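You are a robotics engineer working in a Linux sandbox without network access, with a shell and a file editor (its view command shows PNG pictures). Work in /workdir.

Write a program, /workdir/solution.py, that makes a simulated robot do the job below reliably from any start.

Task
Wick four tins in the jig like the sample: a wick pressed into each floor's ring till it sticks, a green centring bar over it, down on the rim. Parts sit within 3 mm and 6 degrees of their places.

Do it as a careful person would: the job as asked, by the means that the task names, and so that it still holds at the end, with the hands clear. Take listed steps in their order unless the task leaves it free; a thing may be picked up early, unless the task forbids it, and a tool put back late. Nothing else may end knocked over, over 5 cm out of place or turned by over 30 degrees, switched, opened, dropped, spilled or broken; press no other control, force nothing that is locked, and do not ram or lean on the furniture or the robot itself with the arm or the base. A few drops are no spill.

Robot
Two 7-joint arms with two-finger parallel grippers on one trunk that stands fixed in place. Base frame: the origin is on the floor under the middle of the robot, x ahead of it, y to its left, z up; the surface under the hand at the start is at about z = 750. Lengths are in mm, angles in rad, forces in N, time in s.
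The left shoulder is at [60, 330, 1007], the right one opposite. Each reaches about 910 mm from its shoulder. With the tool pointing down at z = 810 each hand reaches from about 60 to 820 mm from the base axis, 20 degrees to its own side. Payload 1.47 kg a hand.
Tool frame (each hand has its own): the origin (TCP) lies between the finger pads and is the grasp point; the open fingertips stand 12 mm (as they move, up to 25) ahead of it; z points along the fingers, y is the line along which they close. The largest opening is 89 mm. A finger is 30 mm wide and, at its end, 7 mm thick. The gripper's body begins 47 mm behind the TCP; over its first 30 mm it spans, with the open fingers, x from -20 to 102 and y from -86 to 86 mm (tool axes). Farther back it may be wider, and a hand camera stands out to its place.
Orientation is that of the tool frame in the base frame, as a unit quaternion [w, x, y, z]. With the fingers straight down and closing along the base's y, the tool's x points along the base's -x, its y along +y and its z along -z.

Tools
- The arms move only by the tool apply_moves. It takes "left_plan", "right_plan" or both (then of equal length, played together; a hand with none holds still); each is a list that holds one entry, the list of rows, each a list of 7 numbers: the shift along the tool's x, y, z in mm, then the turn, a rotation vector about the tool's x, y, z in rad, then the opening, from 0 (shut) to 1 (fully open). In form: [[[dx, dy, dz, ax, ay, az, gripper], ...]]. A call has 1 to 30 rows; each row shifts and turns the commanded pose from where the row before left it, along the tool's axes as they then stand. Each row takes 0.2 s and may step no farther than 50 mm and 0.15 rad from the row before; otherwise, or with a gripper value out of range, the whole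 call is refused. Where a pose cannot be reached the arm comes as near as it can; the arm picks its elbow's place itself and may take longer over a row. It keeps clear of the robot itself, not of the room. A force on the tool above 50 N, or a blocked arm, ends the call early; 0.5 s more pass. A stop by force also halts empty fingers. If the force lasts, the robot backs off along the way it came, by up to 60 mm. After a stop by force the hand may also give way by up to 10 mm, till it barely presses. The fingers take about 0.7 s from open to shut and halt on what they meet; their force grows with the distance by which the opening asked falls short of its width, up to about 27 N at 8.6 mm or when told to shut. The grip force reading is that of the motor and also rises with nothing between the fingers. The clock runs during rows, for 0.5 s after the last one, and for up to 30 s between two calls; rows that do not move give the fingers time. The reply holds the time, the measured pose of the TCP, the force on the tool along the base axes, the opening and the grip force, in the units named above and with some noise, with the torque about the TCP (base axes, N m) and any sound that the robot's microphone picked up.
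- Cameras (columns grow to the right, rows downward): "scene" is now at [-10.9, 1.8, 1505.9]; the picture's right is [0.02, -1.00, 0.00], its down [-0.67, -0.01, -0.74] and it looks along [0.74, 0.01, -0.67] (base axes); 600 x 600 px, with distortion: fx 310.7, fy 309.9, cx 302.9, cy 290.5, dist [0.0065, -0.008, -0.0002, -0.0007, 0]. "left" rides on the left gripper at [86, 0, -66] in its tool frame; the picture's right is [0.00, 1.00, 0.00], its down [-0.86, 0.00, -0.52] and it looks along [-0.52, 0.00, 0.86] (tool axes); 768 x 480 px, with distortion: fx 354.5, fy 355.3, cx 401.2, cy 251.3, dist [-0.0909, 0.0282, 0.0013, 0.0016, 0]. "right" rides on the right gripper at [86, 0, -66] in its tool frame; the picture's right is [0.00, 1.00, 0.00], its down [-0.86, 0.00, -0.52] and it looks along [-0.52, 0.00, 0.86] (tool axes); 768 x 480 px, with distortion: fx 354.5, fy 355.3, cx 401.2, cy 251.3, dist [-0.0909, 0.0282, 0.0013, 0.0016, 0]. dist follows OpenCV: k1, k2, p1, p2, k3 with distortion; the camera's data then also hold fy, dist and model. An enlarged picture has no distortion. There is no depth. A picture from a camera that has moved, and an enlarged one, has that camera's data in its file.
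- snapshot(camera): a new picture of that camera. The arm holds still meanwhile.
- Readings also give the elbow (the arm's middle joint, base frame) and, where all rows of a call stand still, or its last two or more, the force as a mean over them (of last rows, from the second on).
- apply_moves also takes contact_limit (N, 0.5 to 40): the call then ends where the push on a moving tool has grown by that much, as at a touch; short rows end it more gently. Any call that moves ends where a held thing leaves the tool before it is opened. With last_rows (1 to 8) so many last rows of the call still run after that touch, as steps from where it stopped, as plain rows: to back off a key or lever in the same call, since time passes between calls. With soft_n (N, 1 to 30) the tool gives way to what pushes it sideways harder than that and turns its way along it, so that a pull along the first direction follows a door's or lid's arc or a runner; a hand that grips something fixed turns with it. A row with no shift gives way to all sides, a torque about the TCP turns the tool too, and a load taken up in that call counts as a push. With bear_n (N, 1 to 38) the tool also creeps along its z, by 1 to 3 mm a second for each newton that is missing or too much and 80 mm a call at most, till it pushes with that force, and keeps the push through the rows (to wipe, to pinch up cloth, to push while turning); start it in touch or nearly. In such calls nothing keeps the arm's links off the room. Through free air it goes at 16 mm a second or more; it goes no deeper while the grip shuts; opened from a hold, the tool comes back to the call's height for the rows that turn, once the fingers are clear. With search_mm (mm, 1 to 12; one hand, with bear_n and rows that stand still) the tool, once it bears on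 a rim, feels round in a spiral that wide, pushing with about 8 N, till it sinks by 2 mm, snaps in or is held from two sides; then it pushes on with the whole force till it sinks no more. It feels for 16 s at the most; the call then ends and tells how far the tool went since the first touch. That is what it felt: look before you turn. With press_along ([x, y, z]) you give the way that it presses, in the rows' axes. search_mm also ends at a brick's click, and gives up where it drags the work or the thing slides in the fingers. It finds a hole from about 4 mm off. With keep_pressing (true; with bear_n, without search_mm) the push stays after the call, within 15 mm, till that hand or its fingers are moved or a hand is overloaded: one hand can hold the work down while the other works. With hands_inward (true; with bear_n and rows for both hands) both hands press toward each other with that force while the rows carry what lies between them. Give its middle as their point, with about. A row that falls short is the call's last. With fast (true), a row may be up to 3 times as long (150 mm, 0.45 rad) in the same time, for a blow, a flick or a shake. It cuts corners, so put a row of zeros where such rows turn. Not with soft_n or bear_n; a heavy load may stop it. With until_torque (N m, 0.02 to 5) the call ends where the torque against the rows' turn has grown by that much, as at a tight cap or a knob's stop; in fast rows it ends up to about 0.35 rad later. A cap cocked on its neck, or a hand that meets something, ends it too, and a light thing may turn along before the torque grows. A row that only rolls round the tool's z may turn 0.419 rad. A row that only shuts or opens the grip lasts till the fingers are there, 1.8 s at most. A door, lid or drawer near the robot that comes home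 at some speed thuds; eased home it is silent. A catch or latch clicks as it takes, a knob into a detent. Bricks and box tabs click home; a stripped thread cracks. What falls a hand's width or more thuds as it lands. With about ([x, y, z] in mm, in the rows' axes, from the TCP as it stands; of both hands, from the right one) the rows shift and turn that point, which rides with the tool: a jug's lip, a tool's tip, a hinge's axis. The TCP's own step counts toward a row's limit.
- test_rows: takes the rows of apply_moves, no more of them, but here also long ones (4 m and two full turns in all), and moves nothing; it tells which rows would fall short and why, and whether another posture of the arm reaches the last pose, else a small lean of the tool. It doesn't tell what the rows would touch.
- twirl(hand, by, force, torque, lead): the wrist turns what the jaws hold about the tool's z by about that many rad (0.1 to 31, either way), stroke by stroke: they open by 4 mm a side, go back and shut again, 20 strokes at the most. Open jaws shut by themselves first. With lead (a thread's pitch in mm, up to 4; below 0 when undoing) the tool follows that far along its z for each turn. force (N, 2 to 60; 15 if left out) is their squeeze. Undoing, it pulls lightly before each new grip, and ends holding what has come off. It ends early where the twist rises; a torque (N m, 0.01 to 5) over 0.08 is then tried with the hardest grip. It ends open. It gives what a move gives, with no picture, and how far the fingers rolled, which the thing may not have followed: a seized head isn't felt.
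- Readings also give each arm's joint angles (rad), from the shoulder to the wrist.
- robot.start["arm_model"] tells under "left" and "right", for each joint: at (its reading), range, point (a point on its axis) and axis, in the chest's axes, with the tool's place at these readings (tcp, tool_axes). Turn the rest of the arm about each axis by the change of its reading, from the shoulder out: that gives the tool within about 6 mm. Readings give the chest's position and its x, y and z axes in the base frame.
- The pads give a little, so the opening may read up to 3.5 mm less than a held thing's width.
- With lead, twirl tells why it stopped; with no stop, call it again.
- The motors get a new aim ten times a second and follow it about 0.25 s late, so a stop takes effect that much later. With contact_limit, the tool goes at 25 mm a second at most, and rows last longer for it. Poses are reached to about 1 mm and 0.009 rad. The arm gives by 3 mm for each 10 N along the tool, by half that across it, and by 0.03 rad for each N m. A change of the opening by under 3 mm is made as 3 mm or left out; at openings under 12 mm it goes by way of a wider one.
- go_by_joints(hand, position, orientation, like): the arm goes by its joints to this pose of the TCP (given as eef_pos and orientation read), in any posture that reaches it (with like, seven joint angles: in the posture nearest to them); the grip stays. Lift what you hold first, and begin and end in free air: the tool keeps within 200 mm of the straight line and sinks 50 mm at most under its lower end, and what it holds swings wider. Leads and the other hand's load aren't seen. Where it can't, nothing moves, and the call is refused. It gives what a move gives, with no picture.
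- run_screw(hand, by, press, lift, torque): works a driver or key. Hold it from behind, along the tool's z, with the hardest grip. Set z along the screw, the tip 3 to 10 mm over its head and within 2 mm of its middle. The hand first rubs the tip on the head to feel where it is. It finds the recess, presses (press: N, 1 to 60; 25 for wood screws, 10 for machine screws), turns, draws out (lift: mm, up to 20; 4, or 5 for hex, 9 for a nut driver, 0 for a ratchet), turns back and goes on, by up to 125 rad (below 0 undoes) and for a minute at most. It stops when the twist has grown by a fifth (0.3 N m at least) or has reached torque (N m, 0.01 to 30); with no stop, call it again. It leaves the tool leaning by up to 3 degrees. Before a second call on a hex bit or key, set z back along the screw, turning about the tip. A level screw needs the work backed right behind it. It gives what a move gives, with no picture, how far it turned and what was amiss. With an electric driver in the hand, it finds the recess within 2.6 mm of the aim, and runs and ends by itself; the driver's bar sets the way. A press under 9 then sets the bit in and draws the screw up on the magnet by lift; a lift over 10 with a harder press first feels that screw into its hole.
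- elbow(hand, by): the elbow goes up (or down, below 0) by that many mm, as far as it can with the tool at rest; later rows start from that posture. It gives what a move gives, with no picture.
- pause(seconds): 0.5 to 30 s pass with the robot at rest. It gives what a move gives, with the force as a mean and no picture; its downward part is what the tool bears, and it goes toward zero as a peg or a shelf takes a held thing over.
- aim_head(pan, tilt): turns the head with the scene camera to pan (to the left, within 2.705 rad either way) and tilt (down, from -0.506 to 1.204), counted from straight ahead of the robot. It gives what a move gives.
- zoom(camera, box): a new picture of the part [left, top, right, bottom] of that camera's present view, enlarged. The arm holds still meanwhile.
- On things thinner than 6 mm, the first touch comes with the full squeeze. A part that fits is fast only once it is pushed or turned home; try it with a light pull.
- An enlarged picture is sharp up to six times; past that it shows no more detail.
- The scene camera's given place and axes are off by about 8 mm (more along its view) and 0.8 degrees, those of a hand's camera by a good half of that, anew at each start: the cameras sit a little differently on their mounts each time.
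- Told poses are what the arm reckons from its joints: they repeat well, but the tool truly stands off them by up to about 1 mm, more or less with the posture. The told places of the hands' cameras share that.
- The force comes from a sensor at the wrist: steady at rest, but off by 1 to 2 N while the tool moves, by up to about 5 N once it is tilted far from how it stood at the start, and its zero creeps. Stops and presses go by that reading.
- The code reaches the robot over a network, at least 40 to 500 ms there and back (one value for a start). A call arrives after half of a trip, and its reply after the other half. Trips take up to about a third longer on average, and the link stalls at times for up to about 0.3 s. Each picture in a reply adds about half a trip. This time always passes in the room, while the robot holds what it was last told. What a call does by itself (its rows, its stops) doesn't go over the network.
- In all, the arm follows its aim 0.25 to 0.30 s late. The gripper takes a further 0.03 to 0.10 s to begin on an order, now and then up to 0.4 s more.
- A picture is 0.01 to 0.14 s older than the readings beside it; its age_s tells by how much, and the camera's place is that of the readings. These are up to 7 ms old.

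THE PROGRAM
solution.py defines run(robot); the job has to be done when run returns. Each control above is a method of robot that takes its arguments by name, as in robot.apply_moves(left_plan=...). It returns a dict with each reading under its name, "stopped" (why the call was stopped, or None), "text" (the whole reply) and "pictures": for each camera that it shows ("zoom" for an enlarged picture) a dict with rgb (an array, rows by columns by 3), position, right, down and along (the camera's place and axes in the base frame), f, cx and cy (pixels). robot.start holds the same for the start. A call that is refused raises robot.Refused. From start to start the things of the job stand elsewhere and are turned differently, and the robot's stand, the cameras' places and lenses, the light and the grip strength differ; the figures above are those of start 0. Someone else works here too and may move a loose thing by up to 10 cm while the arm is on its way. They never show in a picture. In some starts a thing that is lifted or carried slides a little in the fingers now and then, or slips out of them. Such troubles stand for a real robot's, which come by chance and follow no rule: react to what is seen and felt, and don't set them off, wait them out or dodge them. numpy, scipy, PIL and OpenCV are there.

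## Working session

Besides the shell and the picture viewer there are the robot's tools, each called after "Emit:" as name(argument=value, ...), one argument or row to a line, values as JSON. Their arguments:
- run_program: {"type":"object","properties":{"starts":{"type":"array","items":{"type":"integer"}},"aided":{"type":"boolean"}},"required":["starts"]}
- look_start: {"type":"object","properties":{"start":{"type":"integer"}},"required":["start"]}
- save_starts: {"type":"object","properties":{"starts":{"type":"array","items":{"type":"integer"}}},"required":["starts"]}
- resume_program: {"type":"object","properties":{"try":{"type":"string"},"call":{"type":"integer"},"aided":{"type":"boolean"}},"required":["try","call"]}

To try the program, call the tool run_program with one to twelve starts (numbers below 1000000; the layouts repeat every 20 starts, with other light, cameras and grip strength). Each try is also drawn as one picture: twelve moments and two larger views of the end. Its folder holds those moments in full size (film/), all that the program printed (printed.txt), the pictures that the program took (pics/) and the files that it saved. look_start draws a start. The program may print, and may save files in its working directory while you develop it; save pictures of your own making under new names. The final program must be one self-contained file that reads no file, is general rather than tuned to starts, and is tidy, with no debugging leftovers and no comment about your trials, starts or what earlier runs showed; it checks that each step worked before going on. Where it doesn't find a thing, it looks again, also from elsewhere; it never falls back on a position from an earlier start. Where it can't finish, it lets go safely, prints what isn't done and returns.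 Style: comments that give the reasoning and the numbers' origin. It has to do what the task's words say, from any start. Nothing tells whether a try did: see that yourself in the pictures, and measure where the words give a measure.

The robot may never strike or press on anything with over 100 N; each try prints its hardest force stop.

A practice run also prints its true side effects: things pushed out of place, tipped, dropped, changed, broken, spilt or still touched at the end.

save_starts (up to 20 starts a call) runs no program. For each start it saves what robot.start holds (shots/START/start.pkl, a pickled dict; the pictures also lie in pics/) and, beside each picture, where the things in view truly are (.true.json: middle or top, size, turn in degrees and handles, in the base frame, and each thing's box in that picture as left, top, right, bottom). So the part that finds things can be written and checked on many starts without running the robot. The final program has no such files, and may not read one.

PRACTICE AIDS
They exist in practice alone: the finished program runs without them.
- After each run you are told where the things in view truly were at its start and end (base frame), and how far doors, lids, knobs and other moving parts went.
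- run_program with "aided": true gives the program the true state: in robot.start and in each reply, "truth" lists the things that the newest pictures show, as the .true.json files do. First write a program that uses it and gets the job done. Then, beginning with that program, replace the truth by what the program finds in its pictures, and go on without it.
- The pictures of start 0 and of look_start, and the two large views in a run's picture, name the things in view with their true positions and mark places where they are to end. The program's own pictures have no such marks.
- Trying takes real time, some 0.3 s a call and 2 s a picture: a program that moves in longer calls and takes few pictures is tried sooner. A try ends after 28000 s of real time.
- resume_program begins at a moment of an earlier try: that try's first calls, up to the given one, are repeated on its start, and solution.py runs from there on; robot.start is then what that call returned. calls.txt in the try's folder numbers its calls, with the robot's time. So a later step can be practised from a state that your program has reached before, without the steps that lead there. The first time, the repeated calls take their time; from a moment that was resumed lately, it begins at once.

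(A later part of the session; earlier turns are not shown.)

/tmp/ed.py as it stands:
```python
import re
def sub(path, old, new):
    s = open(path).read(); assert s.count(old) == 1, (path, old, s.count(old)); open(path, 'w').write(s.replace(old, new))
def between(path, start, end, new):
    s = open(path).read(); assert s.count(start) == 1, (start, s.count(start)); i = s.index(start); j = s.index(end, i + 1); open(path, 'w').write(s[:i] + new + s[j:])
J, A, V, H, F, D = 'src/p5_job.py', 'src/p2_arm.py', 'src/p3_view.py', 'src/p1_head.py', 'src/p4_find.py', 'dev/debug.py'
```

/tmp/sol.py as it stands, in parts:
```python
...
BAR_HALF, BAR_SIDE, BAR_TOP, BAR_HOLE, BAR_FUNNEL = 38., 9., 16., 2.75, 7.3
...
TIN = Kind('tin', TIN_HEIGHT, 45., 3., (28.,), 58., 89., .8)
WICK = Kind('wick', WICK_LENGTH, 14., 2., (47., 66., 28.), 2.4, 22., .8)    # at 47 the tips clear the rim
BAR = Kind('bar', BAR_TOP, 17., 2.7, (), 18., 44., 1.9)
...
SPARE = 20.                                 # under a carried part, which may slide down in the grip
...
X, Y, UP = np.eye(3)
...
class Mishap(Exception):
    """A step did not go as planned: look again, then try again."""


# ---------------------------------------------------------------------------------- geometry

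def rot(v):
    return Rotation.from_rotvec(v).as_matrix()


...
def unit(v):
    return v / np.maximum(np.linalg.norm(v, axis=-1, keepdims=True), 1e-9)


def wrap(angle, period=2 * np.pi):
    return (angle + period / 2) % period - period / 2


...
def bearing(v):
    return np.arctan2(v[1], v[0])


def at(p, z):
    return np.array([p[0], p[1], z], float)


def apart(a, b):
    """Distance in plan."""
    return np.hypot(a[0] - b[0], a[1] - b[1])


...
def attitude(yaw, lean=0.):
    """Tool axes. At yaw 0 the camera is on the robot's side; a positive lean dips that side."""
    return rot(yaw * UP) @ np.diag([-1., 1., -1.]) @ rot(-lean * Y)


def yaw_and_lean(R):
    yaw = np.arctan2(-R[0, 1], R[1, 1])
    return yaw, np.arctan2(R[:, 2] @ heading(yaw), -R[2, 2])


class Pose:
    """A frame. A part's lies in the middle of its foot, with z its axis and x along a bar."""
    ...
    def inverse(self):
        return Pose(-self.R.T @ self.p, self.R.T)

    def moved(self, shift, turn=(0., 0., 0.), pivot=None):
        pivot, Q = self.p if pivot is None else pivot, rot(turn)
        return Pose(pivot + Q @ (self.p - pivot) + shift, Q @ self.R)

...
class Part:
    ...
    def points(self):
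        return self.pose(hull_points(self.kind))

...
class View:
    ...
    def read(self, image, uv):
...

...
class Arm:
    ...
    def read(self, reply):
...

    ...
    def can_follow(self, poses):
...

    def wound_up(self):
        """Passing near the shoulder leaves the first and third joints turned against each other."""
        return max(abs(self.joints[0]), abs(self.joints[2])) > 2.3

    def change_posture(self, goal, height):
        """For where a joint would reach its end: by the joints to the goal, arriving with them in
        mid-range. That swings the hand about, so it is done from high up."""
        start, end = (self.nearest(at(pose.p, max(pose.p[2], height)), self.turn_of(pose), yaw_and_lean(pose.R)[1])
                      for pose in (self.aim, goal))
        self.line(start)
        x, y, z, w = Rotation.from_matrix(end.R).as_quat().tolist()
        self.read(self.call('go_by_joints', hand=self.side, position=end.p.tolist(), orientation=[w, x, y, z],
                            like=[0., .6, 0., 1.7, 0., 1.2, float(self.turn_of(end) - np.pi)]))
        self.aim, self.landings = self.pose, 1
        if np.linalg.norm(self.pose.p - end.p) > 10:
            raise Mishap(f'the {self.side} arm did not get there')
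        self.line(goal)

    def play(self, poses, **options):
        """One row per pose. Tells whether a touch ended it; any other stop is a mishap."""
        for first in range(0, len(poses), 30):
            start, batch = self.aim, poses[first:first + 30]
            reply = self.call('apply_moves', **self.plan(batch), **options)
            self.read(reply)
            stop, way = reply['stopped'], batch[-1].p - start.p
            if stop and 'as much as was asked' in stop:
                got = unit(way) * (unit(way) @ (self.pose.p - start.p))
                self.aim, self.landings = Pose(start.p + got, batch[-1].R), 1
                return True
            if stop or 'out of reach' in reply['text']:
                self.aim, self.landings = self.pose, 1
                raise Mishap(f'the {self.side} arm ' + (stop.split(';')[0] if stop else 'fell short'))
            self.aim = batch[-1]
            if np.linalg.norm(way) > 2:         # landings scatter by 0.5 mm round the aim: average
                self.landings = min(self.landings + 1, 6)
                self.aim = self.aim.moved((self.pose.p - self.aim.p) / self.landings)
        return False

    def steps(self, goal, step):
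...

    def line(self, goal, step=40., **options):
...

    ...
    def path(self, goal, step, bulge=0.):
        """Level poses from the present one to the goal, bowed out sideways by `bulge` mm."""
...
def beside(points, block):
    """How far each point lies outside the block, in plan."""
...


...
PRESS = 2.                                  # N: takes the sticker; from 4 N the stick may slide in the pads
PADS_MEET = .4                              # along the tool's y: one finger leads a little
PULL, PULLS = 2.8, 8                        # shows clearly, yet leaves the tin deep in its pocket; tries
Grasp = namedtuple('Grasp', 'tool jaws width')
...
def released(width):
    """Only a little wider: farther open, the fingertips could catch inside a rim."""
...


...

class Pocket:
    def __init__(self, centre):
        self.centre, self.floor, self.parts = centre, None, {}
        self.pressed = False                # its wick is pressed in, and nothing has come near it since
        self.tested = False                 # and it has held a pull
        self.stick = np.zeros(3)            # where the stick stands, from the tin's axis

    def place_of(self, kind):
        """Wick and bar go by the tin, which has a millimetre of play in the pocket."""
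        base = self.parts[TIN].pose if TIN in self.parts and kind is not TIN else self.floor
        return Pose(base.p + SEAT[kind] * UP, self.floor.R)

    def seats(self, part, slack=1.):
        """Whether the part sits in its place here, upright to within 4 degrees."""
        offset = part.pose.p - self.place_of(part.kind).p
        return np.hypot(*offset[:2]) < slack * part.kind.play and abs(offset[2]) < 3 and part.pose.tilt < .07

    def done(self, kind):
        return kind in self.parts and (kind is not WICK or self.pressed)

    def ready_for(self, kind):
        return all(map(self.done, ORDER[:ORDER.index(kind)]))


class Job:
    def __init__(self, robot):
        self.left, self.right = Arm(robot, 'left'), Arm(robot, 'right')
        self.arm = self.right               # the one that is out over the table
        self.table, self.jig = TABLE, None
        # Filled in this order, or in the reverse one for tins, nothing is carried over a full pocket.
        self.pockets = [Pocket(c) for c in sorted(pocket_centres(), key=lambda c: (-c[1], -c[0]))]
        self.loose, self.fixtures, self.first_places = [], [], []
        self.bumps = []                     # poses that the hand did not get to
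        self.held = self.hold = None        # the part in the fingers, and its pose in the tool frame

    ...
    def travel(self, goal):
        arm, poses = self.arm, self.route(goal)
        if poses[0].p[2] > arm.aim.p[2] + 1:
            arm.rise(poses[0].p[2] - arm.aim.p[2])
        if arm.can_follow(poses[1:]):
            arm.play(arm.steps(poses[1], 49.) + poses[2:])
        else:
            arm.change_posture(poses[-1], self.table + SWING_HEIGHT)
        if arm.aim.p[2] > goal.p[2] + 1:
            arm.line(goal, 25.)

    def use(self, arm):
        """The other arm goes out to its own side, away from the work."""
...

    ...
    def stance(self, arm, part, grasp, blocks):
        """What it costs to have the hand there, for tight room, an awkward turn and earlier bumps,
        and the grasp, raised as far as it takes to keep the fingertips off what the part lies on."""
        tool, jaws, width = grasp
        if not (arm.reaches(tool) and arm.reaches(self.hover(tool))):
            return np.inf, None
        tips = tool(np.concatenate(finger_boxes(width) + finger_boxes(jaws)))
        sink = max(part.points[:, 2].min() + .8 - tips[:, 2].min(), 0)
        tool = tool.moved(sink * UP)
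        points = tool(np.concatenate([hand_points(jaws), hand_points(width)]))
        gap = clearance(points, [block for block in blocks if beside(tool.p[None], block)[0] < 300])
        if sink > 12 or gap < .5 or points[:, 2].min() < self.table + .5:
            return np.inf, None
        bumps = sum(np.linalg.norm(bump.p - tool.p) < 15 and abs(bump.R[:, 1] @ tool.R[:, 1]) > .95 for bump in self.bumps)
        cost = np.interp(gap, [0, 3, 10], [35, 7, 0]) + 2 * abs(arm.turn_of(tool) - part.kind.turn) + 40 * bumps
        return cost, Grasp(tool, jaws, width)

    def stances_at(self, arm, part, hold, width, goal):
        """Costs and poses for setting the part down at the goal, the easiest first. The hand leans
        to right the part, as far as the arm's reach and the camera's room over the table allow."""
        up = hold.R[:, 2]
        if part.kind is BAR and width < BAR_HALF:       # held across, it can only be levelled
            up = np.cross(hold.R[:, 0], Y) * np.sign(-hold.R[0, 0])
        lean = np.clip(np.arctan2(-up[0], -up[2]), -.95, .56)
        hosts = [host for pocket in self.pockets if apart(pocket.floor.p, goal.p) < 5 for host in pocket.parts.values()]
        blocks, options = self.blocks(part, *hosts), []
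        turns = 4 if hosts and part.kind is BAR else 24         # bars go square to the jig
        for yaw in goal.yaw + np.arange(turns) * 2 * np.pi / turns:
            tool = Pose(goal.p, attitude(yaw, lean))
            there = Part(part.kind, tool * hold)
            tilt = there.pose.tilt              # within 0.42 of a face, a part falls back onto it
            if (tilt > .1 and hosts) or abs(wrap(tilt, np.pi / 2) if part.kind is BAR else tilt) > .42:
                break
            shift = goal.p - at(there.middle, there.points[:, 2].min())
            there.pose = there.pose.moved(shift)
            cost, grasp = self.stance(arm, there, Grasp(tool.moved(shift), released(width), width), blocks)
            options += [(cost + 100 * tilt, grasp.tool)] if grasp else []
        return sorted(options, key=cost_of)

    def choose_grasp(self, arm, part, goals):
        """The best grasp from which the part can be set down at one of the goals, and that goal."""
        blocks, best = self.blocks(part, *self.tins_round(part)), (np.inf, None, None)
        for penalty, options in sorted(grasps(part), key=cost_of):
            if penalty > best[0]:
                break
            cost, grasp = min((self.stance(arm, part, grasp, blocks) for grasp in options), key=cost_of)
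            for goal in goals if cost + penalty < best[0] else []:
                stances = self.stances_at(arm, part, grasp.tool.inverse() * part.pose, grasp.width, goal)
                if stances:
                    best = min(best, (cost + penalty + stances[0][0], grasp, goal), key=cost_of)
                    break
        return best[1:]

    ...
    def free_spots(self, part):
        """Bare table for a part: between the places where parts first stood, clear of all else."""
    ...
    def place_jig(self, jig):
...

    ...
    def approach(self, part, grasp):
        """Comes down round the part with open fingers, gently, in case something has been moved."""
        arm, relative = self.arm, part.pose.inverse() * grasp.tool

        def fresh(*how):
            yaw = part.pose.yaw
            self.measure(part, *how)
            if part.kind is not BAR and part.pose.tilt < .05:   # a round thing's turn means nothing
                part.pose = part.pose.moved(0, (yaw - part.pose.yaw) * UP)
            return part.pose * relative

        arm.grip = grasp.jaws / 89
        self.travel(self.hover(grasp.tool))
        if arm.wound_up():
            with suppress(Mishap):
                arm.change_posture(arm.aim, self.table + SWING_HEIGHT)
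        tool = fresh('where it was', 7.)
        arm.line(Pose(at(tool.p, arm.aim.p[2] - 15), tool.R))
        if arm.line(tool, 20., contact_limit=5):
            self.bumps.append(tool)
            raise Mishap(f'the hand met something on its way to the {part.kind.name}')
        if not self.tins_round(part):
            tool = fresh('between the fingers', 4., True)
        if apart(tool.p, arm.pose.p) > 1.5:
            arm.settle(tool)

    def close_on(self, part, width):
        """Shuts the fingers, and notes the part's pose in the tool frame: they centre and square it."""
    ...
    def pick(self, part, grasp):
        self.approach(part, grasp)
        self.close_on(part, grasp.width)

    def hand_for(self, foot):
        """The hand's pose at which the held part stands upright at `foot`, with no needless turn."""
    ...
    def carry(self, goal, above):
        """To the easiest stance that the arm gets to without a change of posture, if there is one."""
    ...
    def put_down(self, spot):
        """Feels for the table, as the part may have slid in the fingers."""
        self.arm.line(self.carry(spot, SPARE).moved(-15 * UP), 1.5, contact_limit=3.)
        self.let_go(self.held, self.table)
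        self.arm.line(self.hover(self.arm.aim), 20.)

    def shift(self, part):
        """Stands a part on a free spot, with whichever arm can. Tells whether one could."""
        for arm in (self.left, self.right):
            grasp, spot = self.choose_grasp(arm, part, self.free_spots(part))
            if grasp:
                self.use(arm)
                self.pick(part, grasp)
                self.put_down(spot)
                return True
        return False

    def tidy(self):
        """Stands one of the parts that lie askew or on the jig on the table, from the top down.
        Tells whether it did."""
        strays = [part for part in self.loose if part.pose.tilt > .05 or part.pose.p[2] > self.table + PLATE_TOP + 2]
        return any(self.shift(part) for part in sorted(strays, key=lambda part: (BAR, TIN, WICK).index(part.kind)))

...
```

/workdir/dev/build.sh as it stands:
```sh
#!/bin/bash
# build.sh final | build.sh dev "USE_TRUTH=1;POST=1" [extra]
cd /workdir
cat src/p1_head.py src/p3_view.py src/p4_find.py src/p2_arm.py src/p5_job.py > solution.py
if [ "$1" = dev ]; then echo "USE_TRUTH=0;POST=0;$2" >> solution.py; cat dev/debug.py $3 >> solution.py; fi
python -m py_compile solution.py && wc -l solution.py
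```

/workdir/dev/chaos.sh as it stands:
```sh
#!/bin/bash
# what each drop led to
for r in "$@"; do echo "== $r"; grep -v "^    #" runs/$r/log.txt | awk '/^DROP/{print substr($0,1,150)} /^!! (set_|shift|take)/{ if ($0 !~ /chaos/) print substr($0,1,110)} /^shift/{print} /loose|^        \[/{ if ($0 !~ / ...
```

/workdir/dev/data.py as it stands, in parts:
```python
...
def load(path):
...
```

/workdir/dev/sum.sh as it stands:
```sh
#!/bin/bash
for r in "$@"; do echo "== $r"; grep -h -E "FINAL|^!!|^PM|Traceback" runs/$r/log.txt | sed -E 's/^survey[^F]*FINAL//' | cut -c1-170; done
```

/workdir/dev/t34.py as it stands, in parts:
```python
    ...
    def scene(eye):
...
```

```bash
cd /workdir; N=30 dev/chaos.sh 066_start17; dev/sum.sh 066_start17 | grep FINAL; grep -n -m3 -B14 "fell short" runs/066_start18/log.txt | cut -c1-260 | tail -42
```

```text
== 066_start17
     [tin [499.6 617.6 747.9] tilt 0.0 err [-2.4  0.6 -2.1] truetilt 0] 1.00
     [tin [594.7 489.8 747.9] tilt 0.0 err [-2.3  0.8 -2.1] truetilt 0] 1.00
     [tin [525.  362.3 747.9] tilt 0.0 err [-2.   1.3 -2.1] truetilt 0] 0.87
     [wick [564.  -36.4 755.9] tilt 0.0 err [ 0.   2.6 -2.1] truetilt 0] 0.98
     [wick [568.7 -74.1 755.9] tilt 0.0 err [-0.3  2.9 -2.1] truetilt 0] 0.95
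     [wick [559.4   1.1 755.9] tilt 0.0 err [-0.6  2.1 -2.1] truetilt 0] 0.91
DROP [wick [591.3 175.1 821.8] tilt 0.2 err [ 0.3  2.2 -2.2] truetilt 0] from jig [ 27.3 -26.7  51.9]
     [wick [568.6 -73.7 755.9] tilt 0.0 err [-0.4  2.3 -2.1] truetilt 0] 0.94
     [wick [559.    1.3 755.9] tilt 0.0 err [-1.   2.3 -2.1] truetilt 0] 0.93
     [wick [563.8 -36.2 755.9] tilt 0.0 err [-0.2  2.8 -2.1] truetilt 0] 0.89
     [wick [573.1 362.8 747.9] tilt 0.0 err [-2.9  1.8 -2.1] truetilt 0] 0.87
     [bar [445.3   7.2 747.9] tilt 0.0 err [-0.7  2.2 -2.1] truetilt 0] 1.00
     [bar [416.9 250.4 747.9] tilt 0.0 err [-2.1  0.4 -2.1] truetilt 0] 1.00
     [bar [442.1 -84.8 747.9] tilt 0.0 err [ 0.1  2.2 -2.1] truetilt 0] 0.98
DROP [wick [478.9 212.  822.6] tilt 0.3 err [ 1.1  1.9 -2.4] truetilt 0] from jig [-84.1   9.1  52.7]
     [wick [563.9 -36.5 755.9] tilt 0.0 err [-0.1  2.5 -2.1] truetilt 0] 0.96
shift wick (0.4s): 
     [wick [563.9 -36.5 755.9] tilt 0.0 err [-0.1  2.5 -2.1] truetilt 0] 0.97
     [wick [568.7 -73.8 755.9] tilt 0.0 err [-0.3  2.2 -2.1] truetilt 0] 0.92
     [wick [424.  354.3 747.9] tilt 0.0 err [-2.   0.3 -2.1] truetilt 0] 0.83
     [bar [442.2 -85.  747.9] tilt 0.0 err [ 0.2  2.  -2.1] truetilt 0] 1.00
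     [bar [445.5   7.  747.9] tilt 0.0 err [-0.5  2.  -2.1] truetilt 0] 1.00
DROP [wick [514.6 251.2 815. ] tilt 0.5 err [-0.3  1.9 -2. ] truetilt 0] from jig [-48.5  48.2  45. ]
     [wick [564.  -36.5 755.9] tilt 0.0 err [ 0.   2.5 -2.1] truetilt 0] 0.88
     [wick [516.7 249.7 766.8] tilt 33.6 err [-2.3  1.3 -2.6] truetilt 34] 0.81
     [bar [445.5   7.  747.9] tilt 0.0 err [-0.5  2.  -2.1] truetilt 0] 1.00
shift wick (0.5s): 
     [wick [563.9 -36.4 755.9] tilt 0.0 err [-0.1  2.6 -2.1] truetilt 0] 0.96
     [wick [523.9 372.9 747.9] tilt 0.0 err [-2.1  0.9 -2.1] truetilt 0] 0.93
     [wick [568.6 -74.  755.9] tilt 0.0 err [-0.4  2.  -2.1] truetilt 0] 0.89
524-        [bar [ 532.7 -148.2  748.2] tilt 0.0 err [ 0.7  0.8 -1.8] truetilt 0] 1.00
525-        [bar [479.3  67.  748.2] tilt 0.0 err [ 1.3  0.  -1.8] truetilt 0] 0.99
526-        [bar [467.  306.8 748.2] tilt 0.0 err [-0.  -0.2 -1.8] truetilt 0] 0.99
527-  seated [tin [661.6 237.7 760.2] tilt 0.0 err [ 0.6  0.7 -1.8] truetilt 0] 1.28 [wick [662.3 237.6 763.2] tilt 0.0 err [ 0.3  0.6 -1.8] truetilt 0] 0.90
528-         [tin [567.7 238.4 760.2] tilt 0.0 err [ 0.7  0.4 -1.8] truetilt 0] 1.28
529-         [tin [662.5 142.5 760.2] tilt 0.0 err [ 0.5  0.5 -1.8] truetilt 0] 1.27
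530-         [tin [567.7 142.  760.2] tilt 0.0 err [ 0.7  1.  -1.8] truetilt 0] 1.29
531-choose_grasp wick (0.1s): None
532-choose_grasp wick (0.0s): None
533-shift wick (0.1s): 
534-choose_grasp wick (0.1s): left [637.5 -58.1 821.2] turn 1.99 lean 0.00 jaws 22.0 goal [567.7 238.4 763.2]
535-    #471 r t=730.0 n=30 at=[231.0, -559.7, 1082.7] F=[-0.3, -0.3, -0.6] op=0.0 tl=[3, -3] M=[0.03, -0.04, 0.01] J=[ 0.  -0.9 -0.6  2.3 -0.4  1.7 -1.9]  
536-    #473 l t=736.8 n=30 at=[615.6, -18.6, 881.5] F=[-0.2, -0.5, -0.6] op=21.9 tl=[11, -7] M=[0.05, -0.04, -0.02] J=[ 3.1 -1.1 -1.9  1.2 -1.   1.4 -0.8]  
537-    #474 l t=738.5 n=2 at=[619.8, -24.4, 881.7] F=[-0.4, -0.3, -1.0] op=21.9 tl=[14, -4] M=[0.04, -0.05, -0.01] J=[ 3.1 -1.3 -1.7  1.1 -1.2  1.6 -0.7]   left hand out of reach, approached as far as the arm can: row 1 (row 1: joint 1 at its end (1 is at the
538:!! approach wick: the left arm fell short x=[ 2.    0.23 -0.05] sup=0.39
539:!! set_wick: the left arm fell short x=[ 2.    0.23 -0.05] sup=0.39
--
593-        [bar [479.2  67.  748.2] tilt 0.0 err [ 1.2 -0.  -1.8] truetilt 0] 1.00
594-        [bar [ 532.4 -148.2  748.2] tilt 0.0 err [ 0.4  0.8 -1.8] truetilt 0] 1.00
595-        [bar [467.  306.6 748.2] tilt 0.0 err [ 0.  -0.4 -1.8] truetilt 0] 1.00
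596-  seated [tin [661.4 237.5 760.2] tilt 0.0 err [ 0.4  0.5 -1.8] truetilt 0] 1.27 [wick [662.2 237.3 763.2] tilt 0.0 err [ 0.2  0.3 -1.8] truetilt 0] 0.91
597-         [tin [567.6 238.2 760.2] tilt 0.0 err [ 0.6  0.2 -1.8] truetilt 0] 1.28
598-         [tin [662.2 142.3 760.2] tilt 0.0 err [ 0.2  0.3 -1.8] truetilt 0] 1.28
599-         [tin [567.6 141.9 760.2] tilt 0.0 err [ 0.6  0.9 -1.8] truetilt 0] 1.29
600-choose_grasp wick (0.1s): None
601-choose_grasp wick (0.0s): None
602-shift wick (0.1s): 
603-choose_grasp wick (0.1s): left [637.1 -58.1 821.2] turn 2.16 lean 0.00 jaws 22.0 goal [567.6 238.2 763.2]
604-    #540 r t=870.4 n=30 at=[230.6, -559.6, 1083.7] F=[-0.1, 0.1, 0.2] op=0.0 tl=[5, -9] M=[-0.01, -0.01, 0.0] J=[ 0.4 -1.1 -0.7  2.2 -0.6  1.8 -1.7]  
605-    #542 l t=877.2 n=30 at=[599.4, -1.4, 877.7] F=[0.5, -0.3, -0.9] op=21.9 tl=[-4, 2] M=[0.03, 0.07, -0.01] J=[ 3.  -1.1 -1.9  1.3 -1.   1.4 -0.6]  
606-    #543 l t=878.3 n=3 at=[614.1, -26.8, 876.8] F=[-0.3, -0.4, -1.0] op=21.9 tl=[-6, -3] M=[0.04, -0.03, -0.01] J=[ 3.1 -1.3 -1.6  1.1 -1.3  1.7 -0.6]   left hand out of reach, approached as far as the arm can: row 2 (row 2: joint 1 at its end (1 is at the
607:!! approach wick: the left arm fell short x=[-3.86 -1.45 -0.1 ] sup=0.42
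```

```bash
cd /workdir; grep -v "^    #" runs/066_start18/log.txt | grep -n -E "DROP|wick \[.*tilt [1-9][0-9]|choose_grasp|^!!|change_post" | head -40 | cut -c1-200; sed -n 500,516p runs/066_start18/log.txt | cut -c1-200; python - <<'E'
import pickle,glob
s=pickle.load(open(sorted(glob.glob('/workdir/shots/*/start.pkl'))[0],'rb'))
m=s['arm_model']['left']
print(m if not isinstance(m,dict) else {k:(v if k!='joints' else [j['range'] for j in v]) for k,v in m.items()})
E
```

```text
22:choose_grasp tin (0.1s): left [610.9 364.8 794.2] turn 0.81 lean 0.00 jaws 89.0 goal [568.  143.  760.2]
33:choose_grasp tin (0.0s): left [441.5 408.5 794.2] turn 0.84 lean 0.00 jaws 89.0 goal [663.  142.9 760.2]
44:choose_grasp tin (0.0s): left [535.1 477.8 794.2] turn 0.75 lean 0.00 jaws 89.0 goal [567.8 237.7 760.2]
61:choose_grasp tin (0.0s): left [640.4 528.8 794.2] turn 0.72 lean 0.00 jaws 89.0 goal [662.5 237.9 760.2]
75:choose_grasp wick (0.1s): left [631.3  17.7 821.2] turn 1.90 lean 0.00 jaws 22.0 goal [662.  237.4 763.2]
79:DROP [wick [641.9  30.2 770.3] tilt 0.3 err [ 0.1  1.2 -1.7] truetilt 0] from jig [  26.7 -159.6    0.1]
80:!! set_wick: chaos x=[ 0.1   0.51 -0.  ] sup=0.78
99:choose_grasp wick (0.0s): left [643.1  30.9 821. ] turn 1.53 lean 0.00 jaws 22.0 goal [543.4   1.8 748.2]
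120:choose_grasp wick (0.1s): left [540.3   0.7 813.2] turn 0.78 lean 0.00 jaws 22.0 goal [661.5 237.7 763.2]
138:choose_grasp wick (0.1s): left [634.6 -20.4 821.2] turn 2.12 lean 0.00 jaws 22.0 goal [566.2 237.3 763.2]
142:DROP [wick [555.9  17.  768.5] tilt 0.2 err [ 0.8  1.  -1.5] truetilt 0] from jig [ -59.2 -173.1   -1.7]
143:!! set_wick: chaos x=[-0.08  0.67 -0.  ] sup=0.61
160:choose_grasp wick (0.1s): left [541.1  17.  813.2] turn 0.75 lean 0.00 jaws 22.0 goal [566.2 237.1 763.2]
161:change_posture left
166:DROP [wick [566.2 237.3 792.7] tilt 0.4 err [ 1.2  1.1 -2.3] truetilt 0] from jig [-48.9  47.3  22.6]
167:!! lower: chaos x=[-0.03 -0.21  0.54  0.  ] sup=0.93
168:!! set_wick: chaos x=[-0.03 -0.21  0.54  0.  ] sup=0.93
178:        [wick [578.9 340.5 753.8] tilt 91.7 err [ 0.1  0.1 -1.3] truetilt 95] 0.81
187:choose_grasp wick (0.1s): None
188:choose_grasp wick (0.0s): None
190:choose_grasp wick (0.1s): left [637.5 -58.1 821.2] turn 1.99 lean 0.00 jaws 22.0 goal [567.7 238.4 763.2]
191:!! approach wick: the left arm fell short x=[ 2.    0.23 -0.05] sup=0.39
192:!! set_wick: the left arm fell short x=[ 2.    0.23 -0.05] sup=0.39
201:        [wick [578.5 340.  754. ] tilt 91.8 err [-0.2 -0.5 -1.2] truetilt 95] 0.82
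210:choose_grasp wick (0.1s): None
211:choose_grasp wick (0.0s): None
213:choose_grasp wick (0.1s): left [637.1 -58.1 821.2] turn 2.16 lean 0.00 jaws 22.0 goal [567.6 238.2 763.2]
214:!! approach wick: the left arm fell short x=[-3.86 -1.45 -0.1 ] sup=0.42
215:!! set_wick: the left arm fell short x=[-3.86 -1.45 -0.1 ] sup=0.42
224:        [wick [578.5 340.  754. ] tilt 91.5 err [-0.3 -0.5 -1. ] truetilt 95] 0.82
233:choose_grasp wick (0.1s): None
234:choose_grasp wick (0.0s): None
236:choose_grasp wick (0.1s): left [637.1 -58.3 821.2] turn 1.99 lean 0.00 jaws 22.0 goal [567.5 238.2 763.2]
237:!! approach wick: the left arm fell short x=[-0.78  0.6  -0.05] sup=0.38
238:!! set_wick: the left arm fell short x=[-0.78  0.6  -0.05] sup=0.38
247:        [wick [578.8 340.  754. ] tilt 91.8 err [-0.1 -0.4 -1.2] truetilt 95] 0.81
256:choose_grasp wick (0.1s): None
257:choose_grasp wick (0.0s): None
259:choose_grasp wick (0.1s): left [636.9 -58.2 821.2] turn 2.16 lean 0.00 jaws 22.0 goal [567.4 238.2 763.2]
260:!! approach wick: the left arm fell short x=[0.64 1.47 0.08] sup=0.42
    #445 PIC scan
    #447 l t=664.3 n=9 at=[480.8, 410.1, 935.3] F=[-0.7, 1.2, -0.9] op=0.0 tl=[515, 95] M=[-0.13, -0.16, -0.1] J=[ 0.4 -0.4 -0.7  2.7 -0.7  0.3  0.5]  
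    #448 PIC scan
    #450 l t=666.9 n=4 at=[609.5, 431.9, 937.5] F=[-0.2, 1.2, -0.4] op=0.0 tl=[516, 90] M=[-0.15, -0.06, -0.12] J=[ 0.8  0.1 -1.   2.3  0.3  0.2 -0.2]  
    #451 PIC scan
    #453 l t=669.4 n=8 at=[446.4, 642.9, 933.8] F=[-0.3, 0.6, -0.4] op=0.0 tl=[409, 316] M=[-0.05, -0.06, -0.06] J=[ 0.3 -0.2 -1.   2.5 -0.6  0.3  0.4]  
    #454 PIC scan
scan (0.2s): 
    #456 l t=675.4 n=25 at=[227.5, 560.0, 1076.0] F=[-0.2, -0.4, -0.5] op=0.0 tl=[10, -7] M=[0.04, -0.04, -0.01] J=[ 0.4 -1.1 -0.7  2.2 -0.6  1.8 -1.7]  
    #458 r t=682.2 n=30 at=[441.1, -65.0, 936.7] F=[-0.8, -0.5, -0.1] op=0.0 tl=[140, 361] M=[0.09, -0.12, -0.03] J=[ 0.3 -0.2  0.3  2.4  0.5  0.6 -1.1]  
    #459 r t=684.8 n=10 at=[511.1, 99.8, 935.2] F=[-0.4, -1.0, 0.2] op=0.0 tl=[370, 347] M=[0.12, -0.07, 0.04] J=[ 0.5  0.3  0.2  2.  -0.2  0.3  0.1]  
    #460 PIC scan
    #462 r t=687.4 n=8 at=[632.1, -125.6, 938.0] F=[-0.5, -0.4, 0.8] op=0.0 tl=[482, 168] M=[0.05, 0.0, 0.03] J=[ 0.3  0.2  0.1  2.1 -0.   0.3  0. ]  
    #463 PIC scan
    #465 r t=690.3 n=10 at=[328.3, -118.8, 936.6] F=[-0.3, -0.9, 0.3] op=0.0 tl=[404, 317] M=[0.09, 0.0, 0.05] J=[ 0.6 -0.8  0.1  3.   0.2  0.4 -0.1]  
    #466 PIC scan
    #468 r t=693.1 n=7 at=[491.4, -287.5, 938.1] F=[-0.2, -0.7, 0.9] op=0.0 tl=[511, 45] M=[0.08, 0.05, 0.06] J=[ 0.1 -0.4  0.   2.7  0.   0.2 -0. ]  
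{'at': [1.06675, -0.42115, -0.3906, 2.04937, -0.15708, 1.48545, -2.4213], 'range': [[-3.05433, 3.05433], [-2.02458, 2.05949], [-3.05433, 3.05433], [-0.05236, 3.15905], [-3.05433, 3.05433], [-1.65806, 3.10669], [-3.05433, 3.05433]], 'point': [[60.0, 330.0, 0.0], [60.0, 330.0, 0.0], [2.2, 434.9, 267.4], [41.1, 405.7, 287.2], [310.3, 185.3, 334.5], [310.3, 185.3, 334.5], [367.5, 135.2, 237.5]], 'axis': [[0.0, 0.0, -1.0], [0.8756, 0.483, 0.0], [0.1974, -0.358, -0.9126], [0.6419, 0.7508, -0.1556], [-0.7486, 0.6576, 0.0847], [0.66, 0.7513, 0.0003], [-0.0006, 0.0001, 1.0]], 'slides': [False, False, False, False, False, False, False], 'tcp': [367.6, 135.1, 87.7], 'tool_axes': [[-1.0, 0.0005, -0.0006], [0.0005, 1.0, -0.0001], [0.0006, -0.0001, -1.0]]}
```

```bash
cd /workdir; n=$(grep -n "DROP" runs/066_start18/log.txt | sed -n 3p | cut -d: -f1); sed -n "$((n-14)),$((n+18))p" runs/066_start18/log.txt | cut -c1-215; ls dev; cat dev/resume.py
```

```text
    #384 l t=572.4 n=3 at=[540.8, 17.3, 879.1] F=[0.2, 0.0, -0.6] op=21.9 tl=[0, 4] M=[0.0, 0.02, -0.01] J=[ 0.3  0.4  0.3  1.7 -0.2  1.  -2.3]  
    #385 PIC measure wick where it was
measure wick where it was (0.0s): [wick [541.5  17.7 748.2] tilt 0.0 err [ 1.5  0.7 -1.8] truetilt 0] x=[ 0.44  0.65 -0.  ] sup=0.63
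    #386 l t=573.5 n=1 at=[541.7, 17.4, 864.5] F=[0.0, -0.5, -0.4] op=21.9 tl=[2, 4] M=[0.08, -0.01, -0.01] J=[ 0.3  0.5  0.3  1.7 -0.2  1.  -2.3]  
    #387 l t=576.2 n=3 at=[541.5, 18.3, 812.8] F=[-0.1, 0.1, -0.4] op=21.9 tl=[0, 4] M=[-0.01, -0.02, -0.01] J=[ 0.3  0.5  0.3  1.8 -0.2  0.8 -2.3] {'contact_limit': 5} 
    #388 PIC measure wick between the fingers
measure wick between the fingers (0.0s): [wick [541.6  17.7 748.2] tilt 0.0 err [ 1.6  0.7 -1.8] truetilt 0] x=[ 0.05  0.08 -0.  ] sup=0.72
approach wick (0.1s): 
    #389 l t=577.5 n=1 at=[541.6, 18.2, 813.1] F=[0.0, 0.1, -0.4] op=2.4 tl=[0, 4] M=[-0.02, 0.0, -0.01] J=[ 0.3  0.5  0.3  1.8 -0.2  0.8 -2.3]  
    #391 l t=578.6 n=1 at=[541.0, 17.7, 833.2] F=[-0.1, 0.0, -0.4] op=2.4 tl=[0, 4] M=[0.0, -0.01, -0.02] J=[ 0.3  0.5  0.3  1.8 -0.2  0.9 -2.3]  
    #393 l t=582.2 n=14 at=[566.3, 237.4, 888.4] F=[-0.1, -0.5, -0.4] op=2.4 tl=[0, 6] M=[0.08, -0.02, -0.01] J=[ 0.   0.2  0.2  2.  -0.1  0.9 -2.4]  
    #394 PIC check_hold
check_hold (0.0s): [wick [566.3 237.5 822.9] tilt 0.4 err [ 1.3  0.3 -2.1] truetilt 0] first 0.93 best 0.93
    #395 l t=585.5 n=12 at=[566.2, 237.2, 858.2] F=[-0.2, -0.2, -0.5] op=2.4 tl=[0, 6] M=[0.03, -0.04, -0.01] J=[ 0.   0.3  0.2  2.  -0.1  0.8 -2.4] {'contact_limit': 3.0} 
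DROP [wick [566.2 237.3 792.7] tilt 0.4 err [ 1.2  1.1 -2.3] truetilt 0] from jig [-48.9  47.3  22.6]
    #396 l t=586.7 n=2 at=[566.2, 237.2, 858.3] F=[-0.1, -0.2, -0.9] op=9.9 tl=[0, 6] M=[0.03, -0.02, -0.01] J=[ 0.   0.3  0.2  2.  -0.1  0.8 -2.4]  
    #397 l t=587.8 n=1 at=[566.2, 237.2, 858.3] F=[-0.2, -0.1, -0.8] op=2.4 tl=[0, 6] M=[0.02, -0.03, -0.01] J=[ 0.   0.3  0.2  2.  -0.1  0.8 -2.4]  
!! lower: chaos x=[-0.03 -0.21  0.54  0.  ] sup=0.93
!! set_wick: chaos x=[-0.03 -0.21  0.54  0.  ] sup=0.93
    #399 l t=589.1 n=2 at=[566.1, 237.1, 888.2] F=[-0.1, -0.3, -0.6] op=2.4 tl=[0, 6] M=[0.04, -0.01, -0.02] J=[ 0.   0.2  0.2  2.  -0.1  0.9 -2.4]  
    #401 l t=591.1 n=6 at=[584.4, 354.1, 840.1] F=[0.3, -0.5, 9.1] op=3.3 tl=[9, -7] M=[-0.21, 0.0, -0.01] J=[-0.1  0.3  0.   2.   0.   0.8 -2.4]  
    #402 l t=592.0 n=1 at=[584.2, 354.8, 839.9] F=[0.3, -0.4, 9.6] op=3.3 tl=[9, -7] M=[-0.23, -0.01, -0.01] J=[-0.1  0.3  0.   2.   0.   0.8 -2.4]  
    #403 l t=593.3 n=24 at=[585.8, 355.6, 840.2] F=[0.7, -0.7, 1.5] op=2.7 tl=[16, -6] M=[-0.05, -0.05, 0.0] J=[-0.1  0.3  0.   2.   0.   0.8 -2.4] {'contact_limit': 3.0} stopped in row 4 (left hand): the force on t
    #404 l t=594.4 n=1 at=[585.1, 355.2, 839.0] F=[-0.4, -0.1, -0.6] op=15.9 tl=[14, -7] M=[0.01, -0.07, -0.01] J=[-0.1  0.3  0.   2.   0.   0.8 -2.4]  
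    #405 l t=595.6 n=3 at=[584.3, 355.0, 889.1] F=[0.0, -0.1, -0.7] op=15.9 tl=[13, -5] M=[0.01, 0.0, -0.02] J=[-0.1  0.3  0.   2.   0.   0.9 -2.4]  
put_down (0.2s): 
    #406 l t=596.6 n=1 at=[584.4, 355.1, 888.8] F=[0.0, -0.1, -0.7] op=15.9 tl=[12, -8] M=[0.01, 0.0, -0.01] J=[-0.1  0.3  0.   2.   0.   0.9 -2.4]  
free_hand (0.2s): 
    #408 l t=602.3 n=24 at=[533.6, 552.3, 935.2] F=[-0.6, 1.4, -0.7] op=0.0 tl=[476, 217] M=[-0.15, -0.13, -0.14] J=[-0.2 -0.1 -0.3  2.4 -0.   0.2  0. ]  
    #409 PIC scan
    #411 l t=605.3 n=6 at=[366.3, 498.7, 935.6] F=[-0.8, 1.1, -0.7] op=0.0 tl=[460, 242] M=[-0.11, -0.16, -0.11] J=[-0.4 -0.8 -0.2  3.  -0.3  0.4  0.2]  
    #412 PIC scan
    #414 l t=607.4 n=6 at=[371.4, 310.0, 936.4] F=[-0.5, 1.6, -0.9] op=0.0 tl=[527, -30] M=[-0.2, -0.13, -0.13] J=[ 0.1 -1.  -0.1  3.1 -0.1  0.5  0.1]  
a_base.py
a_job.py
a_motion.py
b_vision.py
build.sh
chaos.sh
data.py
debug.py
e1.py
e2.py
e3.py
e4.py
e5.py
h.py
layouts.py
lib0.py
resume.py
scans.py
sheet.py
src_ctx10
src_ctx11
src_ctx5
src_ctx7
src_ctx8
src_ctx9
sum.sh
t1.py
t10.py
t11.py
t12.py
t13.py
t14.py
t15.py
t16.py
t17.py
t18.py
t19.py
t2.py
t20.py
t21.py
t22.py
t23.py
t24.py
t25.py
t26.py
t27.py
t28.py
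t29.py
t3.py
t30.py
t31.py
t32.py
t33.py
t34.py
t4.py
t5.py
t6.py
t7.py
t7.sh
t8.py
t9.py
track.py
util.py
x1.py
x10.py
x11.py
x2.py
x3.py
x4.py
x5.py
x6.py
x7.py
x8.py
x9.py
"""python dev/resume.py RUN N > header: state of the last picture at or before call N"""
import json,sys
ms=[json.loads(l) for l in open(f'/workdir/runs/{sys.argv[1]}/meta.jsonl')]
m=[m for m in ms if m['n']<=int(sys.argv[2]) and m['side']=='left'][-1]; r=[m for m in ms if m['side']=='right'][-1]
print('META =',{k:m[k] for k in ('fix','jig','hold')}|{'rfix':r['fix']})
print('''
def resumed(robot):
    spy = Spy(robot); spy.start = dict(robot.start)
    spy.start['pictures'] = {s: robot.snapshot(camera=s)['pictures'][s] for s in ('right', 'left')}
    job = Job(spy); STATE['job'] = job; job.arm = job.left
    job.left.fix, job.right.fix = np.array(META['fix']), np.array(META['rfix'])
    job.table = META['jig'][2] - JIG_TOP; job.place_jig(Pose(META['jig'][:3], rot(META['jig'][3] * UP)))
    job.hold = Pose(META['hold'][:3], rot(META['hold'][3:])); job.left.grip = 0.
    for k in job.pockets: k.parts[TIN] = Part(TIN, k.floor)
    return job, min(job.pockets, key=lambda k: apart(k.floor.p, job.left.pose.p))
''')

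import re
log=open(f'/workdir/runs/{sys.argv[1]}/log.txt').read()
blk=log[log.index('  loose '):]; blk=blk[:blk.index('  seated')]
first=[(k,[float(v) for v in p.split()]) for k,p in re.findall(r'\[(tin|wick|bar) \[([^\]]*)\]',blk)]
try: first=eval(re.search(r'^FIRST (.*)$',log,re.M).group(1))
except AttributeError: pass
print('FIRST =',first)
print("""
def run(robot):
    job, _ = resumed(robot); LOG('FIRST', FIRST)
    job.first_places = [Part({k.name: k for k in ORDER}[n], Pose(p)) for n, p in FIRST]
    for k in job.pockets: k.pressed = k.tested = True; k.parts = {}
    job.left.grip = job.left.opening / 89 if job.left.opening > 1 else 0.
    job.free_hand()
    finish(job)
""")
```

```bash
cd /workdir; python - <<'E'
exec(open('/tmp/ed.py').read())
sub(H, '''    """A step did not go as planned: look again, then try again."""
''', '''    """A step did not go as planned: look again, then try again."""


class FellShort(Mishap):
    """A joint came to its end."""
''')
sub(A, '''                raise Mishap(f'the {self.side} arm ' + (stop.split(';')[0] if stop else 'fell short'))
''', '''                if stop:
                    raise Mishap(f'the {self.side} arm {stop.split(";")[0]}')
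                raise FellShort(f'the {self.side} arm fell short')
''')
sub(A, '''    def wound_up(self):''', '''    def follow(self, poses):
        """Goes along the poses, unless a joint comes to its end. Tells whether it got there."""
        with suppress(FellShort):
            if self.can_follow(poses):
                self.play(self.steps(poses[0], 49.) + poses[1:])
                return True
        return False

    def wound_up(self):''')
sub(A, '''        self.line(start)
        x, y, z, w''', '''        with suppress(FellShort):
            self.line(start)
        if self.pose.p[2] < height - 30:
            raise Mishap(f'the {self.side} arm cannot rise')
        x, y, z, w''')
sub(J, '''        if arm.can_follow(poses[1:]):
            arm.play(arm.steps(poses[1], 49.) + poses[2:])
        else:
            arm.change_posture''', '''        if not arm.follow(poses[1:]):
            arm.change_posture''')
between(J, "    def stances_at(", "    def choose_grasp(", '''    def stances_at(self, arm, part, hold, width, goal):
        """Costs and poses for setting the part down at the goal, the easiest first."""
        hosts = [host for pocket in self.pockets if apart(pocket.floor.p, goal.p) < 5 for host in pocket.parts.values()]
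        if goal.tilt > .05:                     # it is only to be turned round
            yaw, lean = yaw_and_lean(goal.R @ hold.R.T)
            yaws = yaw + np.linspace(-.8, .8, 5)
        else:
            lean, turns = righting_lean(part.kind, hold, width), 4 if hosts and part.kind is BAR else 24
            yaws = goal.yaw + np.arange(turns) * 2 * np.pi / turns      # bars go square to the jig
            tilt = Pose(goal.p, attitude(0, lean) @ hold.R).tilt
            if (tilt > .1 and hosts) or abs(wrap(tilt, np.pi / 2) if part.kind is BAR else tilt) > TOPPLE:
                return []
        blocks, options = self.blocks(part, *hosts), []
        for yaw in yaws:
            tool = Pose(goal.p, attitude(yaw, lean))
            there = Part(part.kind, tool * hold)
            shift = goal.p - at(there.middle, there.points[:, 2].min())
            there.pose = there.pose.moved(shift)
            cost, grasp = self.stance(arm, there, Grasp(tool.moved(shift), released(width), width), blocks)
            options += [(cost + 100 * abs(there.pose.tilt - goal.tilt), grasp.tool)] if grasp else []
        return sorted(options, key=cost_of)

''')
sub(J, '''class Pocket:''', '''def righting_lean(kind, hold, width):
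    """The hand's lean that best rights a held part, as far as the arm's reach and the camera's
    room over the table allow."""
    up = hold.R[:, 2]
    if kind is BAR and width < BAR_HALF:        # held across, it can only be levelled
        up = np.cross(hold.R[:, 0], Y) * np.sign(-hold.R[0, 0])
    return np.clip(np.arctan2(-up[0], -up[2]), -.95, .56)


class Pocket:''')
sub(J, "PADS_MEET = .4 ", "TOPPLE = .42                                # a part let go this far off a face still falls back onto it\nPADS_MEET = .4 ")
between(J, "    def shift(self, part):", "    def tidy(", '''    def shift(self, part):
        """Stands a part on a free spot, with whichever arm can. One that neither can right as it
        lies is laid down with its top toward the left shoulder. Tells whether either was done."""
        spots = self.free_spots(part)
        turned = [Pose(spot.p, rot((bearing(self.left.shoulder - spot.p) - bearing(part.pose.R[:, 2])) * UP) @ part.pose.R)
                  for spot in spots]
        for goals, arm in product((spots, turned), (self.left, self.right)):
            grasp, goal = self.choose_grasp(arm, part, goals)
            if grasp:
                self.use(arm)
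                self.pick(part, grasp)
                self.put_down(goal)
                return True
        return False

''')
sub(J, "self.arm.line(self.carry(spot, SPARE).moved(-15 * UP), 1.5, contact_limit=3.)", "self.arm.line(self.carry(spot, 2 * SPARE).moved(-15 * UP), 2., contact_limit=3.)")
sub(J, '''            self.bumps.append(tool)
''', '')
sub(J, '''        self.approach(part, grasp)
        self.close_on(part, grasp.width)

    def hand_for''', '''        self.failures.append(grasp.tool)
        self.approach(part, grasp)
        self.close_on(part, grasp.width)
        self.failures.pop()

    def hand_for''')
sub(J, "self.bumps = []                     # poses that the hand did not get to", "self.failures = []                  # the hand's poses in picks that came to nothing")
sub(J, "an awkward turn and earlier bumps,", "an awkward turn and earlier failures,")
sub(J, "bumps = sum(np.linalg.norm(bump.p - tool.p) < 15 and abs(bump.R[:, 1] @ tool.R[:, 1]) > .95 for bump in self.bumps)", "failed = sum(np.linalg.norm(old.p - tool.p) < 15 and abs(old.R[:, 1] @ tool.R[:, 1]) > .95 for old in self.failures)")
sub(J, "+ 40 * bumps", "+ 40 * failed")
E
dev/build.sh final; cp solution.py /tmp/sol.py; grep -n "bumps" src/*; cat > dev/t35.py <<'E'
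"""coverage of righting: random lying parts"""
import sys,pickle,glob,json,time; sys.path.insert(0,'/tmp')
from sol import *
import sol
rng=np.random.default_rng(int(sys.argv[2]) if len(sys.argv)>2 else 0)
class R: pass
def make(n):
    r=R(); r.start=pickle.load(open(f'/workdir/shots/{n}/start.pkl','rb')); job=Job(r)
    tr=json.load(open(glob.glob(f'/workdir/shots/{n}/pics/*scene.true.json')[0]))
    tr=tr if isinstance(tr,list) else tr['things']
    j=[t for t in tr if t['name']=='wicking jig'][0]
    job.place_jig(Pose([*j['centre'][:2],772.]))
    for t in tr:
        for k,nm in ((TIN,'candle tin'),(WICK,'tabbed wick'),(BAR,'centring bar')):
            if t['name']==nm: job.loose.append(Part(k,Pose(np.array(t['centre'])-k.height/2*UP,rot(np.radians(t.get('turn',t.get('yaw',0)))*UP))))
    job.first_places=[Part(p.kind,p.pose) for p in job.loose]
    job.loose=[p for p in job.loose if p.kind is not TIN]
    for k in job.pockets: k.parts[TIN]=Part(TIN,k.floor)
    return job
what=sys.argv[1]; res={}
def options(job,part):
    spots=job.free_spots(part)
    turned=[Pose(s.p,rot((bearing(job.left.shoulder-s.p)-bearing(part.pose.R[:,2]))*UP)@part.pose.R) for s in spots]
    for i,(goals,arm) in enumerate(product((spots,turned),(job.left,job.right))):
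        g,goal=job.choose_grasp(arm,part,goals)
        if g:
            hold=g.tool.inverse()*part.pose; tool=job.stances_at(arm,part,hold,g.width,goal)[0][1]
            return 'LRlr'[i],tool*hold,g
    return '-',None,None
for it in range(int(sys.argv[3]) if len(sys.argv)>3 else 60):
    job=make(rng.integers(20)); kind=WICK if what=='wick' else BAR
    part=[p for p in job.loose if p.kind is kind][0]
    while 1:
        a=[p for p in job.first_places if p.kind is kind][rng.integers(4)].pose.p; p=a+(job.jig.p-a)*rng.random()+rng.normal(0,50,3); yaw=rng.random()*2*np.pi
        Rm=rot(yaw*UP)@(rot(1.655*Y) if what=='wick' else rot({'side':np.pi/2,'down':np.pi}[what]*X))
        part.pose=Pose(p,Rm); part.pose=part.pose.moved((750-part.points[:,2].min())*UP)
        if min(beside(part.points,b).min() for b in job.blocks(part))>0: break
    gap=min(beside(part.points,b).min() for b in job.blocks(part)); p0=part.middle-job.jig.p
    seq='';t=time.time()
    for _ in range(5):
        s,pose,g=options(job,part); seq+=s
        if pose is None: break
        part.pose=pose
        if pose.tilt<.45: seq+='!'; break
        if kind is BAR:
            k=np.round(pose.tilt/(np.pi/2)); ax=unit(np.cross(UP,pose.R[:,2])); part.pose=pose.moved(0,(k*np.pi/2-pose.tilt)*ax,part.middle); part.pose=part.pose.moved((750-part.points[:,2].min())*UP)
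    res[seq]=res.get(seq,0)+1
    if '!' not in seq: print(seq,p0.round(),round(yaw,2),'gap',round(gap),f'{time.time()-t:.1f}s')
print(what,res)
E
python - <<'E'
import json,glob
print(str(json.load(open(glob.glob('/workdir/shots/3/pics/*scene.true.json')[0])))[:500])
E
timeout 500 python dev/t35.py wick 0 80
```

```text
1661 solution.py
{'time_s': 0.0, 'things': [{'name': 'wicking jig', 'centre': [547.0, 176.0, 761.0], 'size': [185.0, 185.0, 22.0], 'yaw': -171.0, 'tilt': 0, 'foot_top_z': [750.0, 772.0], 'box': [278, 256, 350, 316]}, {'name': 'candle tin', 'centre': [445.0, 450.0, 771.0], 'size': [58.0, 58.0, 42.0], 'yaw': 117.0, 'tilt': 0, 'foot_top_z': [750.0, 792.0], 'box': [201, 273, 225, 297]}, {'name': 'tabbed wick', 'centre': [641.0, -16.0, 796.0], 'size': [15.0, 15.0, 76.0], 'yaw': -101.0, 'tilt': 0, 'foot_top_z': [758.0
- [123.  48. -18.] 1.5 gap 8 0.2s
- [ -28. -169.  -18.] 4.47 gap 17 0.5s
- [ 199. -283.  -18.] 0.09 gap 44 0.1s
lllll [  54. -180.  -18.] 4.41 gap 27 1.6s
- [ -21. -167.  -18.] 4.23 gap 0 0.5s
- [ -16. -178.  -18.] 2.49 gap 0 0.3s
- [ -30. -220.  -18.] 4.13 gap 3 0.4s
- [107. -54. -18.] 1.55 gap 9 0.4s
- [  43. -176.  -18.] 2.33 gap 13 0.4s
- [ -65. -250.  -18.] 3.77 gap 9 0.4s
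- [  99. -191.  -18.] 4.82 gap 15 0.4s
- [  72. -183.  -18.] 4.66 gap 4 0.4s
wick {'R!': 6, 'lL!': 28, '-': 11, 'L!': 28, 'lllll': 1, 'rL!': 2, 'lR!': 1, 'llL!': 3}
```

```bash
cd /workdir; timeout 280 python dev/t35.py side 0 50 & timeout 280 python dev/t35.py down 1 40; wait
```

```text
LLLLL [ -61. -182.  -13.] 0.0 gap 2 12.6s
LLLLL [ -22. -166.  -13.] 2.07 gap 9 17.6s
LLLLL [-140.  -63.  -13.] 0.29 gap 9 22.8s
LLLLL [ -23. -122.  -13.] 0.58 gap 6 16.0s
LLLLL [  39. -148.  -13.] 4.82 gap 14 17.0s
side {'L!': 30, 'LL!': 15, 'LLLLL': 5}
```

```bash
cd /workdir; python - <<'E'
exec(open('/tmp/ed.py').read())
sub(J, '''            if (tilt > .1 and hosts) or abs(wrap(tilt, np.pi / 2) if part.kind is BAR else tilt) > TOPPLE:
                return []
''', '''            halfway = np.pi / 2 * (part.kind is BAR and part.pose.tilt > 2.4)   # from its back onto its side
            if min(tilt, abs(tilt - halfway)) > (.1 if hosts else TOPPLE):
                return []
''')
sub(J, '''        spots = self.free_spots(part)
        turned = [Pose(spot.p, rot((bearing(self.left.shoulder - spot.p) - bearing(part.pose.R[:, 2])) * UP) @ part.pose.R)
                  for spot in spots]
''', '''        spots, R = self.free_spots(part), part.pose.R
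        top = bearing(R[:, 1 if part.pose.tilt > 2.4 else 2])           # of a bar on its back, a side
        turned = [Pose(spot.p, rot((bearing(self.left.shoulder - spot.p) - top) * UP) @ R) for spot in spots]
''')
E
dev/build.sh final; cp solution.py /tmp/sol.py
sed -i 's/bearing(part.pose.R\[:,2\]))\*UP)@/bearing(part.pose.R[:,1 if part.pose.tilt>2.4 else 2]))*UP)@/' dev/t35.py
timeout 200 python dev/t35.py side 0 50 & timeout 200 python dev/t35.py down 1 40; wait
```

```text
1662 solution.py
lllll [ -61. -182.  -13.] 0.0 gap 2 2.9s
lllll [ -23. -122.  -13.] 0.58 gap 6 3.4s
lllll [  39. -148.  -13.] 4.82 gap 14 3.6s
side {'L!': 30, 'lL!': 15, 'lllll': 3, 'R!': 2}
Lllll [  32. -262.  -14.] 4.06 gap 30 2.6s
- [  -4. -109.  -14.] 3.23 gap 5 1.0s
- [  92. -113.  -14.] 3.53 gap 11 0.9s
Lllll [ -35. -309.  -14.] 1.6 gap 9 3.0s
- [  61. -263.  -14.] 4.74 gap 16 0.4s
down {'LL!': 27, 'lLlL!': 2, 'RL!': 1, 'LlL!': 4, 'Lllll': 2, 'lLL!': 1, '-': 3}
```

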